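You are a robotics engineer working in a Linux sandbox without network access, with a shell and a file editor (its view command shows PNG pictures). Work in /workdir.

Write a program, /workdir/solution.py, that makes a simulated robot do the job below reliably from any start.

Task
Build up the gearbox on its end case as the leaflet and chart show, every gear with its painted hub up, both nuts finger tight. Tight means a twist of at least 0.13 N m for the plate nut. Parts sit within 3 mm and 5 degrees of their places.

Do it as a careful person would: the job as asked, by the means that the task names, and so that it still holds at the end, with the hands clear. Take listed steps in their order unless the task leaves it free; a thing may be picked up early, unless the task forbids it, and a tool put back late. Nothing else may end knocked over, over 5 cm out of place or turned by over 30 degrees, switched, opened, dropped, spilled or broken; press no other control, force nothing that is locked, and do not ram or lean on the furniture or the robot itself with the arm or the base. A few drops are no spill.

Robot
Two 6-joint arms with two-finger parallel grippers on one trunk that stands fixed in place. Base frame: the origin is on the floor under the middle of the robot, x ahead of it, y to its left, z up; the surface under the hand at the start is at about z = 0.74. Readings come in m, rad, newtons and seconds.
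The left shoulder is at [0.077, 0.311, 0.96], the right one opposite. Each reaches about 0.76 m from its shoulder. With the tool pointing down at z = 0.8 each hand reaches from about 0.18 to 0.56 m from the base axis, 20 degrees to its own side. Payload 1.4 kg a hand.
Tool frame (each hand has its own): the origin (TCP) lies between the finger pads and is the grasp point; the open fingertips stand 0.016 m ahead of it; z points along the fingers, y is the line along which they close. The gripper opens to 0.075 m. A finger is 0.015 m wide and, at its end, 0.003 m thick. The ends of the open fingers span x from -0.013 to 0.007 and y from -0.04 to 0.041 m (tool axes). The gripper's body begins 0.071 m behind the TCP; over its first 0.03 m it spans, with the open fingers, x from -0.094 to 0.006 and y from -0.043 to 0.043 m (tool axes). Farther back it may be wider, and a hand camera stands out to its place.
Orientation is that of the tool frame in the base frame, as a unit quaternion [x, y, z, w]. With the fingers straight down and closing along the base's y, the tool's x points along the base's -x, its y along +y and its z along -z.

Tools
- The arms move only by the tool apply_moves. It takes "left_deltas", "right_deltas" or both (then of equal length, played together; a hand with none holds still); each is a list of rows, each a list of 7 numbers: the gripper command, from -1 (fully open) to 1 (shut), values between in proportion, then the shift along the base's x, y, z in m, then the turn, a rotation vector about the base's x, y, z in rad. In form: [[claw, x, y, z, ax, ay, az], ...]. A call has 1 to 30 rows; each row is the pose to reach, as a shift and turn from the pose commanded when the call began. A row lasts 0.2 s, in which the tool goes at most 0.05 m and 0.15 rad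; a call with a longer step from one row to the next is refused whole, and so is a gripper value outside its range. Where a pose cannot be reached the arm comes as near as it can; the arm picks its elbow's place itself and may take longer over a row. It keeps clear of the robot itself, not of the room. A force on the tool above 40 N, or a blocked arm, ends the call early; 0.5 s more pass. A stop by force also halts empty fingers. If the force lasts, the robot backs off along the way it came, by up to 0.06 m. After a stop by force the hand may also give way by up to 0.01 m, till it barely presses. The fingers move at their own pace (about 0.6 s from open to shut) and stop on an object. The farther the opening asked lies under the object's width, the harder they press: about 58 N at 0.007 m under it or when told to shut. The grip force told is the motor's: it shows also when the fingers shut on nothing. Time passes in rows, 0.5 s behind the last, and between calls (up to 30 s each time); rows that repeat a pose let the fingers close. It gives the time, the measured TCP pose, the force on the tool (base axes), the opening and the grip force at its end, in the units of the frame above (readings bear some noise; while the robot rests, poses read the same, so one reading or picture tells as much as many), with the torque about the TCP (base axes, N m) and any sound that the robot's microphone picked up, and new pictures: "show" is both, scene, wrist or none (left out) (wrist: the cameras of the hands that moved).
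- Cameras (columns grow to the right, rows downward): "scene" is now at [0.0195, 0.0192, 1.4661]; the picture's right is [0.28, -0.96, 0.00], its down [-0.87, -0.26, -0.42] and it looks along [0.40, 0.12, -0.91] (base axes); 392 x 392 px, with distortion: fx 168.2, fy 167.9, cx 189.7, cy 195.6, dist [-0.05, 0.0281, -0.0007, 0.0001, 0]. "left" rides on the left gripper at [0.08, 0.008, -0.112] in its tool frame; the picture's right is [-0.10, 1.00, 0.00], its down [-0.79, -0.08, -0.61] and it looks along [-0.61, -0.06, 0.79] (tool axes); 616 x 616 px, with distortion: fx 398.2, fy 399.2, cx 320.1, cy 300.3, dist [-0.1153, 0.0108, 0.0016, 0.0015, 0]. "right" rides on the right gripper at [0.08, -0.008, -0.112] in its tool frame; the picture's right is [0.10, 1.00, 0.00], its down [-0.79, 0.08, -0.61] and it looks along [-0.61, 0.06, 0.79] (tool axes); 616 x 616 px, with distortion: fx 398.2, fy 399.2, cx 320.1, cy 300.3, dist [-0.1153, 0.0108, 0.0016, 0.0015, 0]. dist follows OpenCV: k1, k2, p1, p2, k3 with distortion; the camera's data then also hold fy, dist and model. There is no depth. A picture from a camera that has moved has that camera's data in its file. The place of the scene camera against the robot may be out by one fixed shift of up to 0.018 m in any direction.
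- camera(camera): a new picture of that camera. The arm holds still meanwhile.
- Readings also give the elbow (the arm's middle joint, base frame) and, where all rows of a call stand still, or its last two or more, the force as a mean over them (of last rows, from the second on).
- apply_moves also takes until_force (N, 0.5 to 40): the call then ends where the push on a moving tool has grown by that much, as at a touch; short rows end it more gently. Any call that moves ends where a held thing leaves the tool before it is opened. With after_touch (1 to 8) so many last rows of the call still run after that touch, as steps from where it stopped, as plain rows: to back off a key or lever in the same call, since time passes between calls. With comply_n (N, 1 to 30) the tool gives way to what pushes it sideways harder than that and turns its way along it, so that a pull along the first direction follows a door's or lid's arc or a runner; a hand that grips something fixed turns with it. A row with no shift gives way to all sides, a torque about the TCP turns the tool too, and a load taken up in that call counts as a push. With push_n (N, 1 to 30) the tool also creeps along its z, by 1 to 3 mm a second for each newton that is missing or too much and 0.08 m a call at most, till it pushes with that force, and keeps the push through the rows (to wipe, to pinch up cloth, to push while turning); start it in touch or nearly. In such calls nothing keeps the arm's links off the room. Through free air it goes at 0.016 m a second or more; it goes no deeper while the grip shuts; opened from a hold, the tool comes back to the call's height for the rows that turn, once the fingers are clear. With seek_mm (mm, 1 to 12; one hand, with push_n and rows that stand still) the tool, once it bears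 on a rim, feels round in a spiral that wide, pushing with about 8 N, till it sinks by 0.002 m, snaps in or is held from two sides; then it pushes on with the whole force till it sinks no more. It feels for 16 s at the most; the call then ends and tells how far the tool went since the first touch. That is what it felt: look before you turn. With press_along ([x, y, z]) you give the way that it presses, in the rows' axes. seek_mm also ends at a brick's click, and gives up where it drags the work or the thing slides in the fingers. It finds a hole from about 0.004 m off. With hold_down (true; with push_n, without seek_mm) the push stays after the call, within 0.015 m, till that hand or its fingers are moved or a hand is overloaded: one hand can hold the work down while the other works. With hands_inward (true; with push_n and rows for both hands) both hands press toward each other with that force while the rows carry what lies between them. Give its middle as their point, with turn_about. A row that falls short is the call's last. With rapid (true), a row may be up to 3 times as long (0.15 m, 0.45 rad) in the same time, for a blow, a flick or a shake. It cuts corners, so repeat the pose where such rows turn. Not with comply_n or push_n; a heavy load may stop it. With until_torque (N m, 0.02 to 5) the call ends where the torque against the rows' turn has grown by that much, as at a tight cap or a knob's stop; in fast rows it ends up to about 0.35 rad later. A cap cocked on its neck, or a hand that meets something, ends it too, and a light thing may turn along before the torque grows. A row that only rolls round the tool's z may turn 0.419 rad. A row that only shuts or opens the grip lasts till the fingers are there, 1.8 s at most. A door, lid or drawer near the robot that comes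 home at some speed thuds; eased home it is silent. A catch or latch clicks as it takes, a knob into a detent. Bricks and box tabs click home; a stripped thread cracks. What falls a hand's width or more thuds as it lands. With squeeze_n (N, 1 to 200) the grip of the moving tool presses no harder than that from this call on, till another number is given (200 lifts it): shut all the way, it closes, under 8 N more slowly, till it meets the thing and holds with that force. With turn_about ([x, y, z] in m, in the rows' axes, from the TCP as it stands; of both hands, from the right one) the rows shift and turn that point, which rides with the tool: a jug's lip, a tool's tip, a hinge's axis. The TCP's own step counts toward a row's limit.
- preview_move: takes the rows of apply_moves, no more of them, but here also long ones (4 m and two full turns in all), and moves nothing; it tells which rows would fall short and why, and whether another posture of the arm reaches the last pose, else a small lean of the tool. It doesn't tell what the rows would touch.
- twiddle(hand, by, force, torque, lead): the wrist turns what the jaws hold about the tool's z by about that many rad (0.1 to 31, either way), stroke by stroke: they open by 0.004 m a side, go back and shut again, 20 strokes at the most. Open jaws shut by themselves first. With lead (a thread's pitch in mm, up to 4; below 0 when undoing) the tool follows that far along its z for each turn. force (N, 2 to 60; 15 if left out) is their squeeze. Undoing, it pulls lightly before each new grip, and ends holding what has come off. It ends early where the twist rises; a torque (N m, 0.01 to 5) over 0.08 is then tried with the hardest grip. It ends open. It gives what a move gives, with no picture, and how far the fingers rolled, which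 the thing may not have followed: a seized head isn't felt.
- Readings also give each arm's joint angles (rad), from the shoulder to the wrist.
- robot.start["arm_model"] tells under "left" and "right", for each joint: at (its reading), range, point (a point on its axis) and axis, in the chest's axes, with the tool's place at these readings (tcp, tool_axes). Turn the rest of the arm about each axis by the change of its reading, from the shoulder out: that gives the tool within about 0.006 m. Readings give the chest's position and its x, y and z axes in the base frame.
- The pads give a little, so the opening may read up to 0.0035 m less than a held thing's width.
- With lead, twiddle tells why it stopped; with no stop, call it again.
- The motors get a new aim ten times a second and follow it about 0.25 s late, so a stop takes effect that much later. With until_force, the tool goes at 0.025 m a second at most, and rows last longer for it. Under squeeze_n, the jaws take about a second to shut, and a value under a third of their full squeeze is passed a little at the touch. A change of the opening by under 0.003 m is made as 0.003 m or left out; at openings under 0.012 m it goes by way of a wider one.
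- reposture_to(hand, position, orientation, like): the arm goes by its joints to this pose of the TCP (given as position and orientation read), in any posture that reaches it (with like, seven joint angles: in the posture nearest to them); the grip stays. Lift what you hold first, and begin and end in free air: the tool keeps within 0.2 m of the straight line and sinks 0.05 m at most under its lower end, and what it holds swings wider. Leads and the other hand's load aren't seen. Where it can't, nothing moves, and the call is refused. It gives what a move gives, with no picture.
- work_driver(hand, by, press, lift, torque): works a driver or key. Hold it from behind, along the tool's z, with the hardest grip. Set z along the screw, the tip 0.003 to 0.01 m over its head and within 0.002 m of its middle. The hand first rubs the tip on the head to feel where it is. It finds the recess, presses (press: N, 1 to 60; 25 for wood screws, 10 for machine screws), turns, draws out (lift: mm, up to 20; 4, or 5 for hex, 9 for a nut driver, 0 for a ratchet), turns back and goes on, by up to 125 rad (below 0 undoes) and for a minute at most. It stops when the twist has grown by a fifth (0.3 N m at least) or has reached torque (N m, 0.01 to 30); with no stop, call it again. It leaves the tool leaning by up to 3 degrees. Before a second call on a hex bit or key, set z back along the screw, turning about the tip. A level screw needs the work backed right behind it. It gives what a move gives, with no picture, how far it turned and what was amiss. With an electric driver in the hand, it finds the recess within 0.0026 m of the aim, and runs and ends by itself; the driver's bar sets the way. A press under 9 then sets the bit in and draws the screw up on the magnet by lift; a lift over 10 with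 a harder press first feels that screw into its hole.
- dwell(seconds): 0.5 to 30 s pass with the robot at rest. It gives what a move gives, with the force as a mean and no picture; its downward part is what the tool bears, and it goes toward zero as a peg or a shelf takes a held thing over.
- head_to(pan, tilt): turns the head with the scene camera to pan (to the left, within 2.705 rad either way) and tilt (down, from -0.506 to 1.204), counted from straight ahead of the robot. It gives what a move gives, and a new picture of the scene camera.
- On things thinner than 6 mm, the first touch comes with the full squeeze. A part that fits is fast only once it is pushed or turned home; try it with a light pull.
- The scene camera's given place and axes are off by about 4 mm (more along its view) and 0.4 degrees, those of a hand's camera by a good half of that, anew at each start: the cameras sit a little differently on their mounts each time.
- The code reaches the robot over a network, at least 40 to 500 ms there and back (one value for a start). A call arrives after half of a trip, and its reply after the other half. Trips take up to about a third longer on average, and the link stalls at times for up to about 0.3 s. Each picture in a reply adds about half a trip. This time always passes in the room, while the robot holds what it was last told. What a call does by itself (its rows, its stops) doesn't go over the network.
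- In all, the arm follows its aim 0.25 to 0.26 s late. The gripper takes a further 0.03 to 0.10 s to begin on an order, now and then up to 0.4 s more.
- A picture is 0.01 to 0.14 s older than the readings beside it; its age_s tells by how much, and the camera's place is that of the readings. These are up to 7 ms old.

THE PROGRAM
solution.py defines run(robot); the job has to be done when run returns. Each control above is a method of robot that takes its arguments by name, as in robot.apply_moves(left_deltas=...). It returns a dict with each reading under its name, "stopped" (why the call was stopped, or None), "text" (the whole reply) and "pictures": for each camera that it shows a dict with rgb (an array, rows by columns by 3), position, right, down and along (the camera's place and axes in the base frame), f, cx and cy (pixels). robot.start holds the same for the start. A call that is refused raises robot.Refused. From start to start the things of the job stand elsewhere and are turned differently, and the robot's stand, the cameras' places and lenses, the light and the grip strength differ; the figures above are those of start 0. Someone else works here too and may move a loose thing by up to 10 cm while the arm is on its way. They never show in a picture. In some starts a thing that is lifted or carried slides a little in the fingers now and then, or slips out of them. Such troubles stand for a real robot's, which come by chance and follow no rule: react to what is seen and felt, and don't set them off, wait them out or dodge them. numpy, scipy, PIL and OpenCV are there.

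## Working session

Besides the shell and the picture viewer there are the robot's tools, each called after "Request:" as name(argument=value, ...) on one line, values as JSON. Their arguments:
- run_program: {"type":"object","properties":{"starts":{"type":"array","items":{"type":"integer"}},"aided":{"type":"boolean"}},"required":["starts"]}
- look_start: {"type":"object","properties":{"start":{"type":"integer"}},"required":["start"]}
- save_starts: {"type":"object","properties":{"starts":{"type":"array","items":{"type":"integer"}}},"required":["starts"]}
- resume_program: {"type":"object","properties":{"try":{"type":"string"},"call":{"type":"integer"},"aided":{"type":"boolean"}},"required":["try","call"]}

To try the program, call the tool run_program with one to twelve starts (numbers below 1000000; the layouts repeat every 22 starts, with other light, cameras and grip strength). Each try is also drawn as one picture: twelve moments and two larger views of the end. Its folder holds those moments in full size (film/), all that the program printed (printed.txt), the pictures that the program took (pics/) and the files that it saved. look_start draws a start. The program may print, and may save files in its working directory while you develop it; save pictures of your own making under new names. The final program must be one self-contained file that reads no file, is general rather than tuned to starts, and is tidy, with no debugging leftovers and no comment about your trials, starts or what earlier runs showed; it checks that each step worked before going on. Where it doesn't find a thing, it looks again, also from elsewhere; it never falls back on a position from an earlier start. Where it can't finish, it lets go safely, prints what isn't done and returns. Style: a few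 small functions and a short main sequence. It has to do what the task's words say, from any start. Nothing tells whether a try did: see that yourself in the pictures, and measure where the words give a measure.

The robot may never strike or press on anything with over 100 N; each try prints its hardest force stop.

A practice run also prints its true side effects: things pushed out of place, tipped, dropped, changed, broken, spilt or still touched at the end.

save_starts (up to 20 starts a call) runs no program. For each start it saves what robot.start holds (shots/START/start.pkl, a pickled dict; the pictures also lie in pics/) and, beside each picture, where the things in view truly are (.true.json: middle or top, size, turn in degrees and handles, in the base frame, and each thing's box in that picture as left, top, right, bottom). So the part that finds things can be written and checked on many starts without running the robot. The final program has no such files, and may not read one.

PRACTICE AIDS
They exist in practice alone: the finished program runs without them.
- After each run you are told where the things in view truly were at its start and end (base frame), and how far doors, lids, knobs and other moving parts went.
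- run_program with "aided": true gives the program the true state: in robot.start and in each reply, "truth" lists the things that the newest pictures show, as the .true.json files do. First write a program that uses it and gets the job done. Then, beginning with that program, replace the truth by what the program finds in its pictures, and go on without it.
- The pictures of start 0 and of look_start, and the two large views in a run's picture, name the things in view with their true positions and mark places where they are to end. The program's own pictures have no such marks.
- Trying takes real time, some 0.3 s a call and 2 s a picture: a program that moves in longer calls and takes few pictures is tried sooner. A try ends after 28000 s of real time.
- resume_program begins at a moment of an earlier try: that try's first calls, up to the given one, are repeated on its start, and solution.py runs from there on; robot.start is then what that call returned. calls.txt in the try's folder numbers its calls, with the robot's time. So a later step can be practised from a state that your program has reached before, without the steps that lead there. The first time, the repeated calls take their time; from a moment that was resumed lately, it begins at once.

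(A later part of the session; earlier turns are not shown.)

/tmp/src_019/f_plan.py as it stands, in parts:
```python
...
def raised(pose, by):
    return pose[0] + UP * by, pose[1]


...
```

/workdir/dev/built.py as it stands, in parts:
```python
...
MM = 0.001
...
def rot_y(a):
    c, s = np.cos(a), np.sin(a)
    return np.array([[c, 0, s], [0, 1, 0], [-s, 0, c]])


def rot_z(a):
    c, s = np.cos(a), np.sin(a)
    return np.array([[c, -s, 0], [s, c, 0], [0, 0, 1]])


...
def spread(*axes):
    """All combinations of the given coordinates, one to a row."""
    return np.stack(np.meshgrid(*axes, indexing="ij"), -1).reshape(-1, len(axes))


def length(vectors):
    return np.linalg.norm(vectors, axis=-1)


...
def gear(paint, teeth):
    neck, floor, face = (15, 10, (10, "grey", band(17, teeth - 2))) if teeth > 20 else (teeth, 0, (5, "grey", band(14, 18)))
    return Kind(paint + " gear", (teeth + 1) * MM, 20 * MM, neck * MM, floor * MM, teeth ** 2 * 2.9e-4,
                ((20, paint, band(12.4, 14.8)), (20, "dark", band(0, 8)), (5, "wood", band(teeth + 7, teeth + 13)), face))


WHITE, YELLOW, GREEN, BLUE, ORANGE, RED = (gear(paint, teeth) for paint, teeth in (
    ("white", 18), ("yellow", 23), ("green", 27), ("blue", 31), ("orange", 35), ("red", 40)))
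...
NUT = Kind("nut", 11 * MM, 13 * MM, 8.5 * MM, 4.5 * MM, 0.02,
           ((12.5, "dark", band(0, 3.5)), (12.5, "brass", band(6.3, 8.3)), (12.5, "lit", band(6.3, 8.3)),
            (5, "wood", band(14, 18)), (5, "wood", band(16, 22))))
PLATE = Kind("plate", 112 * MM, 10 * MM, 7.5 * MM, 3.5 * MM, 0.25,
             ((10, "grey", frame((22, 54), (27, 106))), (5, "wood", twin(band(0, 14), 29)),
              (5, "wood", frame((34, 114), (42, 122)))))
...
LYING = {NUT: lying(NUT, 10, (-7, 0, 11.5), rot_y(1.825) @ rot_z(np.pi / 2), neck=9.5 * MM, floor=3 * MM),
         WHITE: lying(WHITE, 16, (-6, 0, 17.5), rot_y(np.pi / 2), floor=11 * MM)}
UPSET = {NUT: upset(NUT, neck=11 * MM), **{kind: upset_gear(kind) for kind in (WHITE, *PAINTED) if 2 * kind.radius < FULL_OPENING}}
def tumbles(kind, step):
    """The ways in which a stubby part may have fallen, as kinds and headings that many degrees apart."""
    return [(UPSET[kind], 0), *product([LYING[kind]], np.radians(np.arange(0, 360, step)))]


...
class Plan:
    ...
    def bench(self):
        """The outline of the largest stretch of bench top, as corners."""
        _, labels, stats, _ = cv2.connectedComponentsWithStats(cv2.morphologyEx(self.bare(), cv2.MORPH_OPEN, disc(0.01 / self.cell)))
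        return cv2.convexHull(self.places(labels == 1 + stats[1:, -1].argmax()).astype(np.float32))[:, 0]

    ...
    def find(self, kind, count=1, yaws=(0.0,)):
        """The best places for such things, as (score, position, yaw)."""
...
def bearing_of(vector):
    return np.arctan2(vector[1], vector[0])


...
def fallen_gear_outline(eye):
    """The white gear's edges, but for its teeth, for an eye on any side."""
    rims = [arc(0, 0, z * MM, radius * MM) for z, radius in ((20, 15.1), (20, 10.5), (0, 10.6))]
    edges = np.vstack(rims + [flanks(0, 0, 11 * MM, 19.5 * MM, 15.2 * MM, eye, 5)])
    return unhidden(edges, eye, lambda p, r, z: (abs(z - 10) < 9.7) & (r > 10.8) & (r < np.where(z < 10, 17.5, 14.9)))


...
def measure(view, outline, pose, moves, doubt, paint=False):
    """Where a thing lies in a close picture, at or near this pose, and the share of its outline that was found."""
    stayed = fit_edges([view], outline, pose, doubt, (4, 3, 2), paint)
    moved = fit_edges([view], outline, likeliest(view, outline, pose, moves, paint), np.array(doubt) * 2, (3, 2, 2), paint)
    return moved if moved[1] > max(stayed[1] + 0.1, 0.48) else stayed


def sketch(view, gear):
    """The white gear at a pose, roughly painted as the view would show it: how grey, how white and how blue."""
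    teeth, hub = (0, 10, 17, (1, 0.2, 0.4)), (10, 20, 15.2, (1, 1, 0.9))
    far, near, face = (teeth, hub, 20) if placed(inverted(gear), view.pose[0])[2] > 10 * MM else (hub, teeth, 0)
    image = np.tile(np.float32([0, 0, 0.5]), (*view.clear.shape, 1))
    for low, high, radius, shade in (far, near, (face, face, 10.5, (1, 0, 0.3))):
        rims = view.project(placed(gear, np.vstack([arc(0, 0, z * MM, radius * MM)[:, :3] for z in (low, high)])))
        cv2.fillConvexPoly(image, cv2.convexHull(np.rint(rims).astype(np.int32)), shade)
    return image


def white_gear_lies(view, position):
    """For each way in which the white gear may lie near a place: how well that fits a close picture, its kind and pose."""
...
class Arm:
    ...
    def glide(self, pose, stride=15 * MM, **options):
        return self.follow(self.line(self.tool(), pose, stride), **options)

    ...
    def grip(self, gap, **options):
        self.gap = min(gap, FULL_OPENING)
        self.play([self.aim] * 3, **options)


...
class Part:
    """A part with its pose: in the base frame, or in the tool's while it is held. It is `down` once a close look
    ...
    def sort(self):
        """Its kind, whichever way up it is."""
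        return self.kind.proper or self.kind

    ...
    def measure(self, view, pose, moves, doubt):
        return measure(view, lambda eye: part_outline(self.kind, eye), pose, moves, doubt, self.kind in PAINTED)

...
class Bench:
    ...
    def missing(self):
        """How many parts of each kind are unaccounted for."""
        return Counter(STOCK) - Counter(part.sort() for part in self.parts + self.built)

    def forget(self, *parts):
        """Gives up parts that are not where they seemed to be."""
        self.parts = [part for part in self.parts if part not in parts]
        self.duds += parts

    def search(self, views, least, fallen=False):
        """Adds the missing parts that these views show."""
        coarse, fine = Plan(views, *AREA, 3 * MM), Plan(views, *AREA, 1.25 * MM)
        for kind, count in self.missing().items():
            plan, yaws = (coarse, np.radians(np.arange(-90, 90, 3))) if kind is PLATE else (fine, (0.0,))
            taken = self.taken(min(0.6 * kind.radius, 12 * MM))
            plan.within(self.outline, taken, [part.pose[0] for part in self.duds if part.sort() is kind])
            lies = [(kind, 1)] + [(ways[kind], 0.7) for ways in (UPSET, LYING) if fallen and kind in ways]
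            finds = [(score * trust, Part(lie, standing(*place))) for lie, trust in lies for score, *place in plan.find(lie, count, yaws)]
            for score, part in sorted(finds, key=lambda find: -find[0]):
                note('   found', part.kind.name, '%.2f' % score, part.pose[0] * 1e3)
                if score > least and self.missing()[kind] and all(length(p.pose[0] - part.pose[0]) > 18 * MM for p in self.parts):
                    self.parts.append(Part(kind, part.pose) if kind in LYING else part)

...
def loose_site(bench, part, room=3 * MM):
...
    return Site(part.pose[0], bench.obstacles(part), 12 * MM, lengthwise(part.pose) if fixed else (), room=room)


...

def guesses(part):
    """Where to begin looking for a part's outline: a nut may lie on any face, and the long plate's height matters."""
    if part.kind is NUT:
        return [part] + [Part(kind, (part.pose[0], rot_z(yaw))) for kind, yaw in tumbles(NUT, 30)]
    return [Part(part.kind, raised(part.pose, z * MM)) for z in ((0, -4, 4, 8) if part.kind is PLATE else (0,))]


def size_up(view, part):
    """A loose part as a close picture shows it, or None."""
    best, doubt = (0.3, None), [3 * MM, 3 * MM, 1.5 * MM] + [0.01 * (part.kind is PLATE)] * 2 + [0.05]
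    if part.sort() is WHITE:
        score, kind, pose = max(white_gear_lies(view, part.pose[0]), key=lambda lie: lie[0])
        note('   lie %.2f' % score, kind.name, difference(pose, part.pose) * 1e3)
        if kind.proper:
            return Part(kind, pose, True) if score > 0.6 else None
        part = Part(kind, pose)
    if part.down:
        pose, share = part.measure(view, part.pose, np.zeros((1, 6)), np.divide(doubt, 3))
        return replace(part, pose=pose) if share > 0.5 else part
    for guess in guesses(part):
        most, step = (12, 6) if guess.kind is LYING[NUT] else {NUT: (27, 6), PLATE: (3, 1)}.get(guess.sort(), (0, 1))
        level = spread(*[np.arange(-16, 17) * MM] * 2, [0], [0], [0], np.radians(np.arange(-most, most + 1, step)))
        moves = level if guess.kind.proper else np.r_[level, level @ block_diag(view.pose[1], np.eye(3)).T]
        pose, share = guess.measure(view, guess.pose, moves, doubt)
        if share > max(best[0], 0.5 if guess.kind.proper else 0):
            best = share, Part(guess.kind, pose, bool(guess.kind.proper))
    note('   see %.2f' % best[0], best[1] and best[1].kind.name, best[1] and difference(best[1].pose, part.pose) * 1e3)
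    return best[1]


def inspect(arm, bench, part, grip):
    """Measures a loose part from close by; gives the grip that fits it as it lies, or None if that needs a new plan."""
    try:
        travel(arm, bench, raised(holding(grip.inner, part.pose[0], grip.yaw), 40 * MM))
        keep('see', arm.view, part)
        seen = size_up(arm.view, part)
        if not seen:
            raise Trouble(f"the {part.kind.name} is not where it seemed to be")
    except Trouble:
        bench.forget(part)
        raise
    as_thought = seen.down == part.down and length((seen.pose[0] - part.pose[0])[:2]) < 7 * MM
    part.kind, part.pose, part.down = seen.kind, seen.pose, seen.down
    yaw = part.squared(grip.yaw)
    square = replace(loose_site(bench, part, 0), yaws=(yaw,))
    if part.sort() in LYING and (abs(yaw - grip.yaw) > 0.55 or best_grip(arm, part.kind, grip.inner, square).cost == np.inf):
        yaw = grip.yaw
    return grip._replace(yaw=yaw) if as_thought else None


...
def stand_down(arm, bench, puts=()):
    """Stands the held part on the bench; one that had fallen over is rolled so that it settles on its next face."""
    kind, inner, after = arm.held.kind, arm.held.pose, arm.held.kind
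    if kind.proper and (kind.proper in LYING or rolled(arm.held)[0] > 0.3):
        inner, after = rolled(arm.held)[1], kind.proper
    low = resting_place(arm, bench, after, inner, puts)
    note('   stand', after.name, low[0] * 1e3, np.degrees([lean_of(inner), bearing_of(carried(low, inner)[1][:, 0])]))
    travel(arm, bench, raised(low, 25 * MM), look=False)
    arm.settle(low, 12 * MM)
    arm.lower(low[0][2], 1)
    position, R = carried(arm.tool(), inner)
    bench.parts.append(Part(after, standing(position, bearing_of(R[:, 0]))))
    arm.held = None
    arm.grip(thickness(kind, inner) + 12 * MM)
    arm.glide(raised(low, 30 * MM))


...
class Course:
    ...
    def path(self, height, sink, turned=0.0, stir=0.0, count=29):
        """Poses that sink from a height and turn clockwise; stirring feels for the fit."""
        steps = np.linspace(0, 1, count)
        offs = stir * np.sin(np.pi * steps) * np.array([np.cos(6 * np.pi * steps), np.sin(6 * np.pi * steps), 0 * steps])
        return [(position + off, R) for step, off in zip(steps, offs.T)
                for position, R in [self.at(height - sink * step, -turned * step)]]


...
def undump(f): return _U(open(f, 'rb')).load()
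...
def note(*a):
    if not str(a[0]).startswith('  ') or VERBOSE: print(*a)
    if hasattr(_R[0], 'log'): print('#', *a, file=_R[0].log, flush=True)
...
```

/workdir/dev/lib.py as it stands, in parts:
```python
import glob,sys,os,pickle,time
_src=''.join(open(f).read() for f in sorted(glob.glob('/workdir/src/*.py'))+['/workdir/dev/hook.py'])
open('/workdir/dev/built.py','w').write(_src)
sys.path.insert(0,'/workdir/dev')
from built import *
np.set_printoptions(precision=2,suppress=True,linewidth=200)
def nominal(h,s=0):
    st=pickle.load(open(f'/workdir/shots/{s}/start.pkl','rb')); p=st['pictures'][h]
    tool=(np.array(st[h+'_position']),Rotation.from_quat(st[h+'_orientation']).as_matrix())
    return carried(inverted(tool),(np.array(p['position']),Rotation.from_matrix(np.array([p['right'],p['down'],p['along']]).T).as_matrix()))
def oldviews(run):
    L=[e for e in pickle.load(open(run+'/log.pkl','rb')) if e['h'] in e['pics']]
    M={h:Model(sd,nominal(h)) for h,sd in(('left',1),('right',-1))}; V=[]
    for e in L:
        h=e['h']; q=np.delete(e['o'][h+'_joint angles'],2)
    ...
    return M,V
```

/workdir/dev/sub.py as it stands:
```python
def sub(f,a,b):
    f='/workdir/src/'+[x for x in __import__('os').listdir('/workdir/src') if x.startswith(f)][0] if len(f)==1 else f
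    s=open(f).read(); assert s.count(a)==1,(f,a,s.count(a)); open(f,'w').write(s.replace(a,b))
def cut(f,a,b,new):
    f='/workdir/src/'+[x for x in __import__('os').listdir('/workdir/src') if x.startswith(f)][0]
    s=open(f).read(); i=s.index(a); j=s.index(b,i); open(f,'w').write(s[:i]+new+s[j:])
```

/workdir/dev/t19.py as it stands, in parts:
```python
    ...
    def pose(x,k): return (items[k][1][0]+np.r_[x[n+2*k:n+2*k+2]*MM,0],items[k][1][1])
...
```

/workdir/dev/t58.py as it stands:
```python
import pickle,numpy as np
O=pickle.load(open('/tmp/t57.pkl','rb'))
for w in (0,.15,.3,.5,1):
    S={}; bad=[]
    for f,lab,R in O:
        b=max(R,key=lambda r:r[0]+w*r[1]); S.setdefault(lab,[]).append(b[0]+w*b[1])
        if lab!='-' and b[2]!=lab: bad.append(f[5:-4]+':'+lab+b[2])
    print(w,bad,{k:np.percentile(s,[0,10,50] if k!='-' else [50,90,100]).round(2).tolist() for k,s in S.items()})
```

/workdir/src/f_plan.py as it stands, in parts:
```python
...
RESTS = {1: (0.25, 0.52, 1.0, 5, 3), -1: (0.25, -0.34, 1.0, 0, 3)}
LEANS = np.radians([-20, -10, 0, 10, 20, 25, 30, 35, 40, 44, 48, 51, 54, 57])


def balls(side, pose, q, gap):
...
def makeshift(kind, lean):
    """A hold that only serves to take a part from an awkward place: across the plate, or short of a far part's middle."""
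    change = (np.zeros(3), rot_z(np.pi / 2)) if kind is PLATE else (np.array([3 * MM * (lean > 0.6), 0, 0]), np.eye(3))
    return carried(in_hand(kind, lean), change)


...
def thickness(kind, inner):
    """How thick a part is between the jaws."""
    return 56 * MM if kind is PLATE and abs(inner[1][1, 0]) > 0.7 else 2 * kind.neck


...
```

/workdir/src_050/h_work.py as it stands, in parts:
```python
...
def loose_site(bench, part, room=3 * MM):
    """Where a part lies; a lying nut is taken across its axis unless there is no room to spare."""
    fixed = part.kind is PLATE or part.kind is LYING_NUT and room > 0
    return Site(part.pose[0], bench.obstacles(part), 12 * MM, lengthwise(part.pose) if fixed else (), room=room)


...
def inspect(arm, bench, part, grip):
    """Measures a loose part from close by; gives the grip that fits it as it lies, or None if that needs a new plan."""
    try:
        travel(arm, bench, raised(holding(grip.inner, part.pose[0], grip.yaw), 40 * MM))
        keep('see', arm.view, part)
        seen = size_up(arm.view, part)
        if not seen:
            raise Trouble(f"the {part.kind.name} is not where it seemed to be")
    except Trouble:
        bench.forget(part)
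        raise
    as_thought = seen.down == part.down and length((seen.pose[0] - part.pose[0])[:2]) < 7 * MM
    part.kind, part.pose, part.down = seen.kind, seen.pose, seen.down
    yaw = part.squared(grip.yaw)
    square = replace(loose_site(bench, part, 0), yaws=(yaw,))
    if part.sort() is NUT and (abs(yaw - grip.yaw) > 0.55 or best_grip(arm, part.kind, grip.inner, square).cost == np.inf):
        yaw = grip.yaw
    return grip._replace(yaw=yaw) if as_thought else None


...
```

View /workdir/pics/m.png

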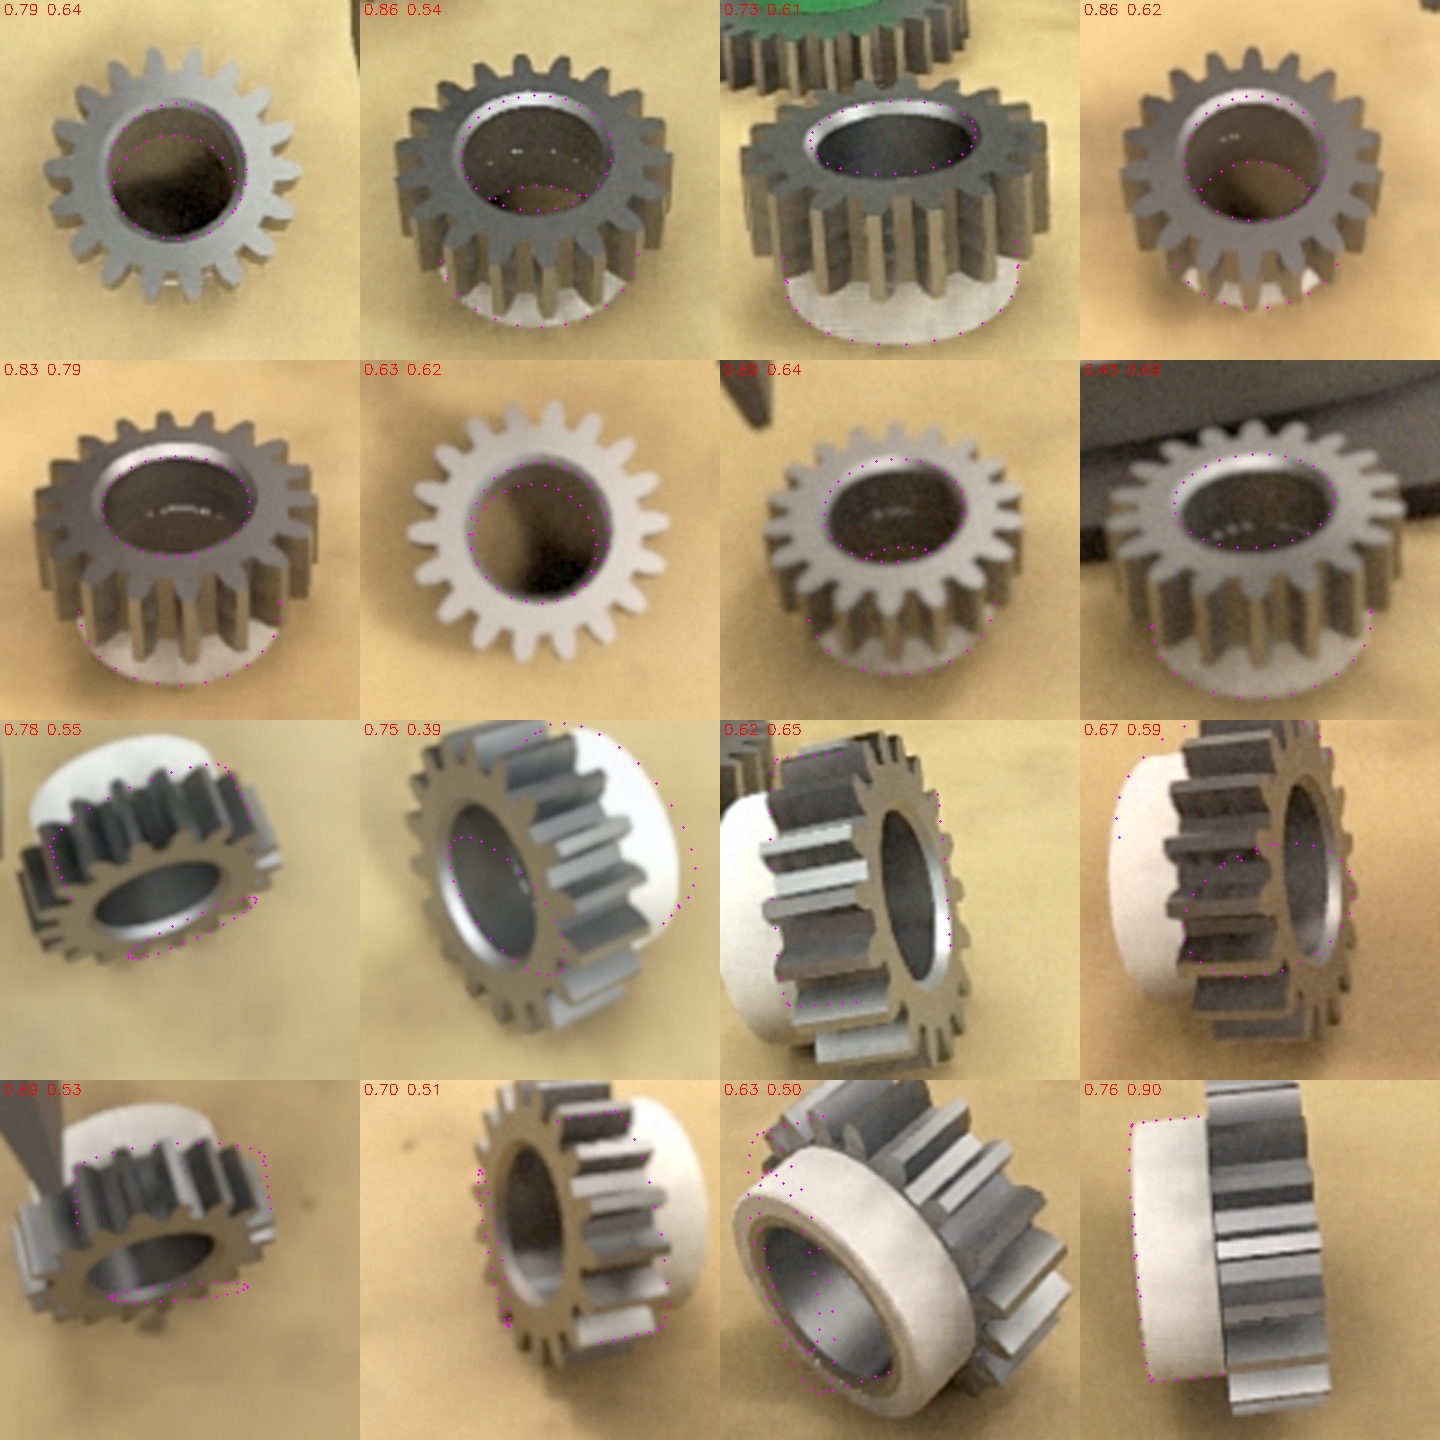

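```bash
cd /workdir; python - <<'E'
import sys; sys.path.insert(0,'/workdir/dev')
from lib import *
import glob
for f in sorted(glob.glob('runs/050_start*/k03[12]_side.pkl'))+['runs/051_start4/k035_see.pkl','runs/051_start4/k046_see.pkl','runs/051_start4/k109_see.pkl','runs/051_start13/k036_see.pkl']:
    v,p=undump(f)[:2]; s,k,P=max(white_gear_lies(v,p.pose[0]),key=lambda l:l[0]); o=[]
    for tilt in (90,95,100,105,110):
        K=replace(LYING[WHITE],lie=(np.array([-6,0,17.5])*MM,rot_y(np.radians(tilt))))
        o.append(max(Part(K,P).measure(v,(P[0],P[1]@rot_z(a)),spread(*[np.arange(-8,9)*MM]*2,[0],[0],[0],[0]),[3*MM,3*MM,1.5*MM,0,0,.05])[1] for a in np.radians(np.arange(-25,26,5))))
    print(f,np.array(o))
E
```

```text
runs/050_start0/k031_side.pkl [0.53 0.69 0.9  0.8  0.62]
runs/050_start0/k032_side.pkl [0.54 0.54 0.76 0.68 0.6 ]
runs/050_start12/k031_side.pkl [0.58 0.58 0.85 0.92 0.59]
runs/050_start12/k032_side.pkl [0.63 0.7  0.8  0.79 0.67]
runs/050_start15/k032_side.pkl [0.63 0.56 0.88 0.74 0.59]
runs/050_start3/k031_side.pkl [0.61 0.64 0.74 0.77 0.62]
runs/050_start3/k032_side.pkl [0.54 0.53 0.82 0.81 0.6 ]
runs/050_start6/k031_side.pkl [0.62 0.6  0.85 0.72 0.56]
runs/050_start6/k032_side.pkl [0.52 0.68 0.66 0.89 0.65]
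runs/050_start9/k031_side.pkl [0.67 0.58 0.83 0.7  0.64]
runs/050_start9/k032_side.pkl [0.68 0.49 0.79 0.73 0.52]
runs/051_start4/k035_see.pkl [0.53 0.53 0.64 0.65 0.56]
runs/051_start4/k046_see.pkl [0.55 0.56 0.63 0.73 0.56]
runs/051_start4/k109_see.pkl [0.43 0.57 0.82 0.73 0.55]
runs/051_start13/k036_see.pkl [0.91 0.7  0.52 0.43 0.53]
```

```bash
cd /workdir/dev && python - <<'E'
from sub import *
sub('d','(-6, 0, 17.5), rot_y(np.pi / 2)','(-6, 0, 19), rot_y(1.78)')
sub('d','((20, 15.1), (20, 10.5), (0, 10.6))','((20, 15.1), (19.7, 10.4), (0.3, 10.4))')
sub('d','''    for low, high, radius, shade in (far, near, (face, face, 10.5, (1, 0, 0.3))):
''','''    mirror = [(0, 0, 16, (1, 0.5, 0.55))] if gear[1][2, 2] < -0.9 else []
    for low, high, radius, shade in (far, near, *mirror, (face, face, 10.5, (1, 0, 0.3))):
''')
E
cd /workdir; python dev/t57.py; python dev/t58.py
```

```text
1.3442370891571045
0 ['051_start1/k051_see:ul', '051_start1/k063_see:ul', '051_start1/k249_see:uw'] {'l': [0.39, 0.69, 0.78], 'u': [0.41, 0.45, 0.77], '-': [0.48, 0.58, 0.66], 'w': [0.56, 0.69, 0.88]}
0.15 ['036_start29/k087_see:wu'] {'l': [0.46, 0.77, 0.89], 'u': [0.48, 0.54, 0.86], '-': [0.53, 0.63, 0.71], 'w': [0.7, 0.81, 1.02]}
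0.3 ['036_start29/k087_see:wu'] {'l': [0.52, 0.83, 1.01], 'u': [0.59, 0.63, 0.94], '-': [0.6, 0.72, 0.8], 'w': [0.84, 0.95, 1.15]}
0.5 ['036_start29/k087_see:wu'] {'l': [0.64, 0.93, 1.16], 'u': [0.73, 0.76, 1.07], '-': [0.69, 0.86, 0.96], 'w': [1.02, 1.13, 1.34]}
1 ['036_start29/k087_see:wu'] {'l': [0.93, 1.15, 1.57], 'u': [1.02, 1.08, 1.42], '-': [0.94, 1.26, 1.56], 'w': [1.35, 1.57, 1.79]}
```

```bash
cd /workdir; python dev/ov.py 3 70 3 runs/036_start29/k087_see.pkl runs/035_start27/k058_see.pkl runs/049_start57/k071_see.pkl
```

```text
(no output)
```

View /workdir/pics/m.png

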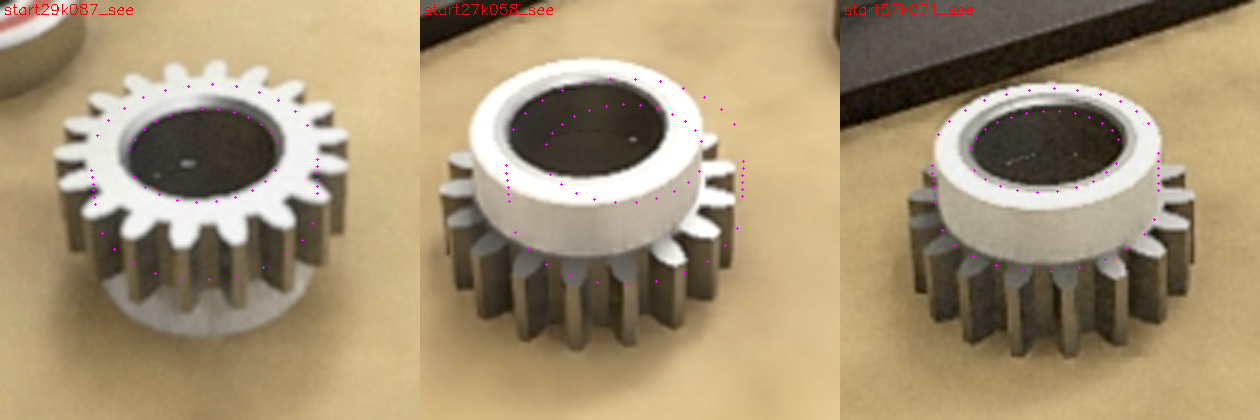

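```bash
cd /workdir/dev && python - <<'E'
from sub import *
cut('h','def guesses','    if part.down:\n        pose, share','''def guesses(part):
    """Where to begin looking for a part's outline: a nut may lie on any face, and the long plate's height matters."""
    if part.kind is NUT:
        return [part] + [Part(kind, (part.pose[0], rot_z(yaw))) for kind, yaw in tumbles(NUT, 30)]
    return [Part(part.kind, raised(part.pose, z * MM)) for z in ((0, -4, 4, 8) if part.kind is PLATE else (0,))]


def level_moves(reach, degrees=(0,)):
    return spread(*[np.arange(-reach, reach + 1) * MM] * 2, [0], [0], [0], np.radians(degrees))


def white_gear(view, position, doubt):
    """The white gear as it lies near a place, judged by its colours and edges, and how sure that is."""
    finds = []
    for score, kind, pose in sorted(white_gear_lies(view, position), key=lambda lie: (lie[1] is LYING[WHITE], -lie[0]))[:14]:
        exact, share = Part(kind, pose).measure(view, pose, level_moves(6), doubt)
        finds.append((Part(kind, exact if share > 0.6 else pose, bool(kind.proper)), score + 0.3 * share))
    return max(finds, key=lambda find: find[1])


def size_up(view, part):
    """A loose part as a close picture shows it, or None."""
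    best, doubt = (0.3, None), [3 * MM, 3 * MM, 1.5 * MM] + [0.01 * (part.kind is PLATE)] * 2 + [0.05]
    if part.kind is WHITE:
        part, score = white_gear(view, part.pose[0], doubt)
        note('   lie %.2f' % score, part.kind.name, part.pose[0] * 1e3, np.degrees(bearing_of(part.pose[1][:, 0])))
        if part.down:
            return part if score > 0.55 else None
''')
sub('h','level = spread(*[np.arange(-16, 17) * MM] * 2, [0], [0], [0], np.radians(np.arange(-most, most + 1, step)))','level = level_moves(16, np.arange(-most, most + 1, step))')
sub('h','''        if not seen:
''','''        if not seen or seen.down and bench.crowded(seen, but=part):
''')
sub('h','''    """Where a part lies; one on its side is taken across its axis unless there is no room to spare."""
    fixed = part.kind is PLATE or part.kind in LYING.values() and room > 0
''','''    """Where a part lies; a lying nut is taken across its axis unless there is no room to spare."""
    fixed = part.kind in CROSSWISE or part.kind is LYING[NUT] and room > 0
''')
sub('h','if part.sort() in LYING and (abs','if part.sort() is NUT and (abs')
sub('g','''self.missing()[kind] and all(length(p.pose[0] - part.pose[0]) > 18 * MM for p in self.parts):''','''self.missing()[kind] and not self.crowded(part):''')
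sub('g','''    def forget(self''','''    def crowded(self, part, but=None):
        """Whether another loose part is known to lie at this one's place."""
        return any(length(other.pose[0] - part.pose[0]) < 18 * MM for other in self.parts if other is not but)

    def forget(self''')
sub('f','''across the plate, or short of a far part's middle."""
    change = (np.zeros(3), rot_z(np.pi / 2)) if kind is PLATE else''','''crosswise, or short of a far part's middle."""
    change = (np.zeros(3), rot_z(np.pi / 2)) if kind in CROSSWISE else''')
sub('f','return 56 * MM if kind is PLATE and abs','return CROSSWISE[kind] if kind in CROSSWISE and abs')
sub('f','''51, 54, 57])
''','''51, 54, 57])
CROSSWISE = {PLATE: 56 * MM, LYING[WHITE]: WHITE.height}
''')
sub('h','arm.grip(thickness(kind, inner) + 12 * MM)\n    arm.glide(raised(low, 30','arm.grip(arm.opening + 13 * MM)\n    arm.glide(raised(low, 30')
E
cd /workdir; sed -n '/^def rolled/,/^def thickness/p' src/f_plan.py; dev/lg2.sh 051_start16 80 | sed -n '/READY/,$p' | sed 's/ white gear//; s/# //' | head -60
```

```text
def rolled(part):
    """For a held part that had fallen over: how nearly upright a roll of the hand can bring it (1 is fully),
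    and the bench under it then, as a pose in the tool's frame."""
    proper = Part(part.kind.proper, carried(part.pose, part.kind.lie))
    axis, (leans, ahead) = proper.pose[1][:, 2], ((-0.55, 0.95), 0) if proper.kind in LYING else ((-1.03,), 32 * MM)
    R = max((facing(0, lean).T for lean in leans), key=lambda R: axis @ R[:, 2])
    hull = placed(proper.pose, proper.hull()) @ R
    floor = min(hull[:, 2].min(), (FINGER_SKIN @ R)[:, 2].min() - 2 * MM)
    return axis @ R[:, 2], (R @ [hull[:, 0].mean() + ahead, 0, floor], R)


def thickness(kind, inner):
READY 38
found upset 0.59 [249.9 402.2 740. ]
> left True cost 2.3 [25. 73.3] [249.9 402.2]
lie 0.86 upset [0.4 0.8 0. 0. 0. 0. ]
> left False cost 15.0 [54. 88.4] [250.4 403.1]
lie 0.78 upset [ 1.5 -1.2 0. 0. 0. 0. ]
down [-0.7 -0.8 -1.2 -6.3 8.4 -4.4] width 33.8 [0.4, -1.5, 1.9]
stand [250.7 165.3 769.9] [-31.5 -85.8]
> left True cost 2.2 [ 25. -78.6] [251. 173.1]
lie 0.63 lying [ -6. -1.3 0. -0. -0. -2169.4]
> left False cost 9.0 [-10. 330.] [244.9 171.9]
lie 0.79 lying [ -1.5 2.4 0. 0. 0. -1047.2]
down [-0.4 -1.1 0.9 -3.1 5.5 0.9] width 21.2 [-1.9, 2.4, 0.2]
Trying again: the lying was not gripped well
found lying 0.40 [ 521.9 -263.1 740. ]
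> right False cost 0.2 [ 20. -40.4] [ 521.9 -263.1]
lie 0.37 lying [ 1.4 -2.1 0. -0. -0. -2094.4]
Trying again: the is not where it seemed to be
found lying 0.38 [591.9 59.4 740. ]
> right False cost 0.9 [51. 56.5] [591.9 59.4]
lie 0.29 upset [-1.5 9.8 0. 0. 0. 0. ]
Trying again: the is not where it seemed to be
found lying 0.25 [ 525.7 -261.9 740. ]
> right False cost 0.3 [25. 58.5] [ 321.7 -199.4]
lie 0.24 lying [ -9.1 -28.3 0. 0. 0. 698.1]
Trying again: the is not where it seemed to be
found lying 0.35 [573.2 74.4 740. ]
> left False cost 0.5 [35. 21.3] [573.2 74.4]
lie 0.43 lying [ 4.3 11.8 0. 0. 0. 174.5]
Trying again: the is not where it seemed to be
found lying 0.26 [ 525.7 -261.9 740. ]
> right False cost 0.5 [30. 68.1] [ 266.8 -211.9]
lie 0.33 lying [ -14.1 -25.9 0. -0. -0. -1919.9]
Trying again: the is not where it seemed to be
found lying 0.32 [568.2 85.9 740. ]
> right False cost 0.1 [30. 75.4] [248.5 163.2]
lie 0.64 lying [ -10.7 3.7 0. 0. 0. 1221.7]
> left False cost 3.1 [ 0. 70.] [237.8 166.9]
lie 0.79 lying [ 1.1 2.4 0. 0. 0. 174.5]
down [-2.5 1.9 -2.5 4.4 7.1 1.4] width 33.6 [0.5, 0.3, 2.0]
stand [249.4 105.7 762.9] [ 54.4 -84. ]
Trying again: the lying slipped out
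found 0.84 [229.3 98.7 740. ]
> left False cost 1.1 [-10. -72.4] [229.3 98.7]
lie 0.79 [ 0.3 -0.6 0. 0. 0. 0. ]
see 0.84 [-0.3 0.5 1. 0. 0. -0. ]
down [-1.8 -0.4 -0.3 -1. 3.6 3.3] width 33.4 [-0.4, 2.5, -0.1]
stand [252.6 96.6 756.1] [-10. -54.]
> left True cost 2.1 [ 30. -76.8] [249.5 98.1]
lie 0.81 [ 1.3 0.4 0. 0. 0. 938.8]
see 0.84 [-0.1 -0.6 -0.1 0. -0. -0. ]
down [-2.5 3.3 -0.3 12.4 6.6 4.2] width 33.4 [-1.7, 1.2, 4.9]
held 0.84 [ 0.4 0.1 0.5 0.6 -3.7 -0.3]
case 0.86 [-0.8 0.6 0.2 0.5 2.2 0.1]
at [ 0.1 -1.6 -3.6 -0.5 11.6 0.4]
on [ -0.8 0.4 -10.6 -1.3 -0.2 0.2] [2.9, -0.4, 0.5]
low [-0.6 0.2 -1.1 -2.1 3.3 0.5] [-0.1, -1.0, 0.3]
seat 0.82 [-0.3 -0.6 0. 0. -0. -0. ]
DONE 158
```

```bash
cd /workdir && wc -l src/*.py && cat dev/mk.sh dev/rs.sh dev/lg2.sh && cat dev/e12.py && cat dev/e6.py && cat dev/hook.py
```

```text
  147 src/a_base.py
   66 src/b_model.py
  261 src/c_view.py
  411 src/d_find.py
  157 src/e_arm.py
  152 src/f_plan.py
  170 src/g_bench.py
  245 src/h_work.py
  292 src/i_build.py
 1901 total
#!/bin/bash
# mk.sh experiment.py
cd /workdir; cat src/*.py dev/hook.py "$@" > solution.py; python -c "import ast;ast.parse(open('solution.py').read())"
#!/bin/bash
# rs.sh state.pkl upto [experiment]
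cd /workdir; echo "STATE='/workdir/$1'; UPTO=$2" > /tmp/st.py; dev/mk.sh /tmp/st.py ${3:-dev/e6.py}
#!/bin/bash
# condensed notes
grep "^#" /workdir/runs/$1/log.txt | grep -v "loc \|poise\|landed\|room" | awk '/found/{n++; if(n>1) next} !/found/{n=0} {print}' | sed 's/  */ /g' | cut -c1-${2:-90}
def tip(arm,bench,lean,proper):
    """proper: pose of the gear in the tool frame; gives its pose on the bench at release"""
    R=facing(0,lean).T; hull=placed(proper,Part(WHITE,proper).hull())@R
    floor=min(hull[:,2].min(),(FINGER_SKIN@R)[:,2].min()-2*MM); inner=(R@[hull[:,0].mean(),0,floor],R)
    low=resting_place(arm,bench,replace(WHITE,radius=35*MM),inner,())
    travel(arm,bench,raised(low,25*MM),look=False); arm.settle(low,12*MM); arm.lower(low[0][2],1)
    P=carried(arm.tool(),proper); arm.held=None; arm.grip(48*MM); arm.glide(raised(low,40*MM))
    return P,bearing_of(carried(low,inner)[1][:,0])
def run(robot):
    robot=_R[0]=Spy(robot)
    arms=[Arm(robot,h) for h in LOOKS]
    bench=survey(arms); keep_map(bench); seed=int(bench.case[0][0]*1e5)
    try:
        part=next(p for p in bench.parts if p.kind is WHITE)
        take=min(grips(arms,WHITE,loose_site(bench,part)),key=lambda g:g.cost-20*lean_of(g.inner)); arm=take.arm
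        while not arm.held: pick(bench,part,take)
        P,yaw=tip(arm,bench,-.58,arm.held.pose)
        if seed%3:
            part=Part(LYING[WHITE],standing(placed(P,UP*6*MM),yaw),True); bench.parts.append(part)
            with suppress(Trouble,ValueError):
                while not arm.held:
                    take=min(grips([arm],part.kind,replace(loose_site(bench,part),yaws=(part.squared(yaw),))),key=lambda g:g.cost-20*lean_of(g.inner))
                    pick(bench,part,take)
                tip(arm,bench,-.58,carried(arm.held.pose,part.kind.lie)); note('FLIP',np.degrees(lean_of(take.inner)))
        note('READY',robot.n); keep('state',arms,bench)
        fit(arms,bench,WHITE,LEFT); note('DONE',robot.n)
        withdraw(arms,bench)
    except Exception: note(traceback.format_exc())
def run(robot):
    robot=_R[0]=Spy(robot)
    if 'STATE' in globals():
        arms,bench=undump(STATE); bench.__dict__.setdefault('nuts',[])
    else:
        arms=[Arm(robot,h) for h in LOOKS]
        bench=survey(arms); keep_map(bench)
    try:
        for kind,post in ORDER[len(bench.built):globals().get('UPTO',20)]:
            keep('state',arms,bench)
            fit(arms,bench,kind,post)
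        for nut in bench.nuts: retighten(arms,bench,*nut)
    except Stuck as e: note('STUCK',e)
    except Exception: note(traceback.format_exc())
    keep('state',arms,bench)
    withdraw(arms,bench)
    print('built',len(bench.built),'t',_R[0].t)


# ======== development harness
import pickle, os, time, sys, io, traceback
np.set_printoptions(precision=1, suppress=True, linewidth=200)
class _P(pickle.Pickler):
    def persistent_id(s, o):
        if o is _R[0]: return ('robot',)
        if isinstance(o, type) and globals().get(o.__name__) is o and o.__module__ == __name__: return ('cls', o.__name__)
        if isinstance(o, Kind): return ('kind', o.name)
        if o is _G[0]: return ('grains', _G[1])
class _U(pickle.Unpickler):
    def persistent_load(s, p):
        if p[0] == 'robot': return _R[0]
        if p[0] == 'grains':
            if _G[1] != p[1]:
                _G[1] = p[1]; _G[0] = [Grain(v, 1.2e-3) for v in (undump(p[1]) if os.path.exists(p[1]) else [])]
            return _G[0]
        if p[0] == 'cls': return globals()[p[1]]
        return next(k for k in [*globals().values(),*UPSET.values(),*LYING.values()] if isinstance(k, Kind) and k.name == p[1])
_R = [object()]; _G = [object(), None]
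def keep_map(bench):
    f = os.path.abspath('map.pkl'); dump([g.view for g in bench.grains], f); _G[:] = bench.grains, f
def dump(o, f):
    with open(f, 'wb') as h: _P(h).dump(o)
def undump(f): return _U(open(f, 'rb')).load()
class Spy:
    def __init__(s, robot): s.r = robot; s.start = robot.start; s.Refused = robot.Refused; s.n = 0; s.log = open('log.txt', 'a'); s.truth = None; s.t = robot.start['t']
    def __getattr__(s, name):
        def call(**k):
            o = getattr(s.r, name)(**k); s.n += 1; s.t = o.get('t', s.t)
            extra = [l for l in o['text'].split('\n') if not l.startswith(('left_', 'right_', 'chest', 'head', 't:')) and 'joints allow' not in l and 'stops so far' not in l]
            print(s.n, o.get('t'), name, {a: (len(b) if isinstance(b, list) and 'deltas' in a else b) for a, b in k.items()}, o.get('stopped'), extra, file=s.log, flush=True)
            if (o.get('stopped') or extra) and 'torque grew' not in str(o.get('stopped')): print('  !', s.n, (o.get('stopped') or str(extra))[:90])
            if o.get('truth'): s.truth = o['truth']
            return o
        return call
def note(*a):
    if not str(a[0]).startswith('  ') or VERBOSE: print(*a)
    if hasattr(_R[0], 'log'): print('#', *a, file=_R[0].log, flush=True)
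VERBOSE = False; DROOP = False
def keep(tag, *o): dump(o, f'k{_R[0].n:03d}_{tag}.pkl')
_locate, _adjust, _L = locate, adjust, [0]
def adjust(views, links, *a):
    _L[0] = sum(len(l[1]) for l in links); return _adjust(views, links, *a)
def locate(view, grains):
    before = view.tool(); _locate(view, grains)
    note('   loc', _L[0], difference(view.tool(), before) * 1e3)
```

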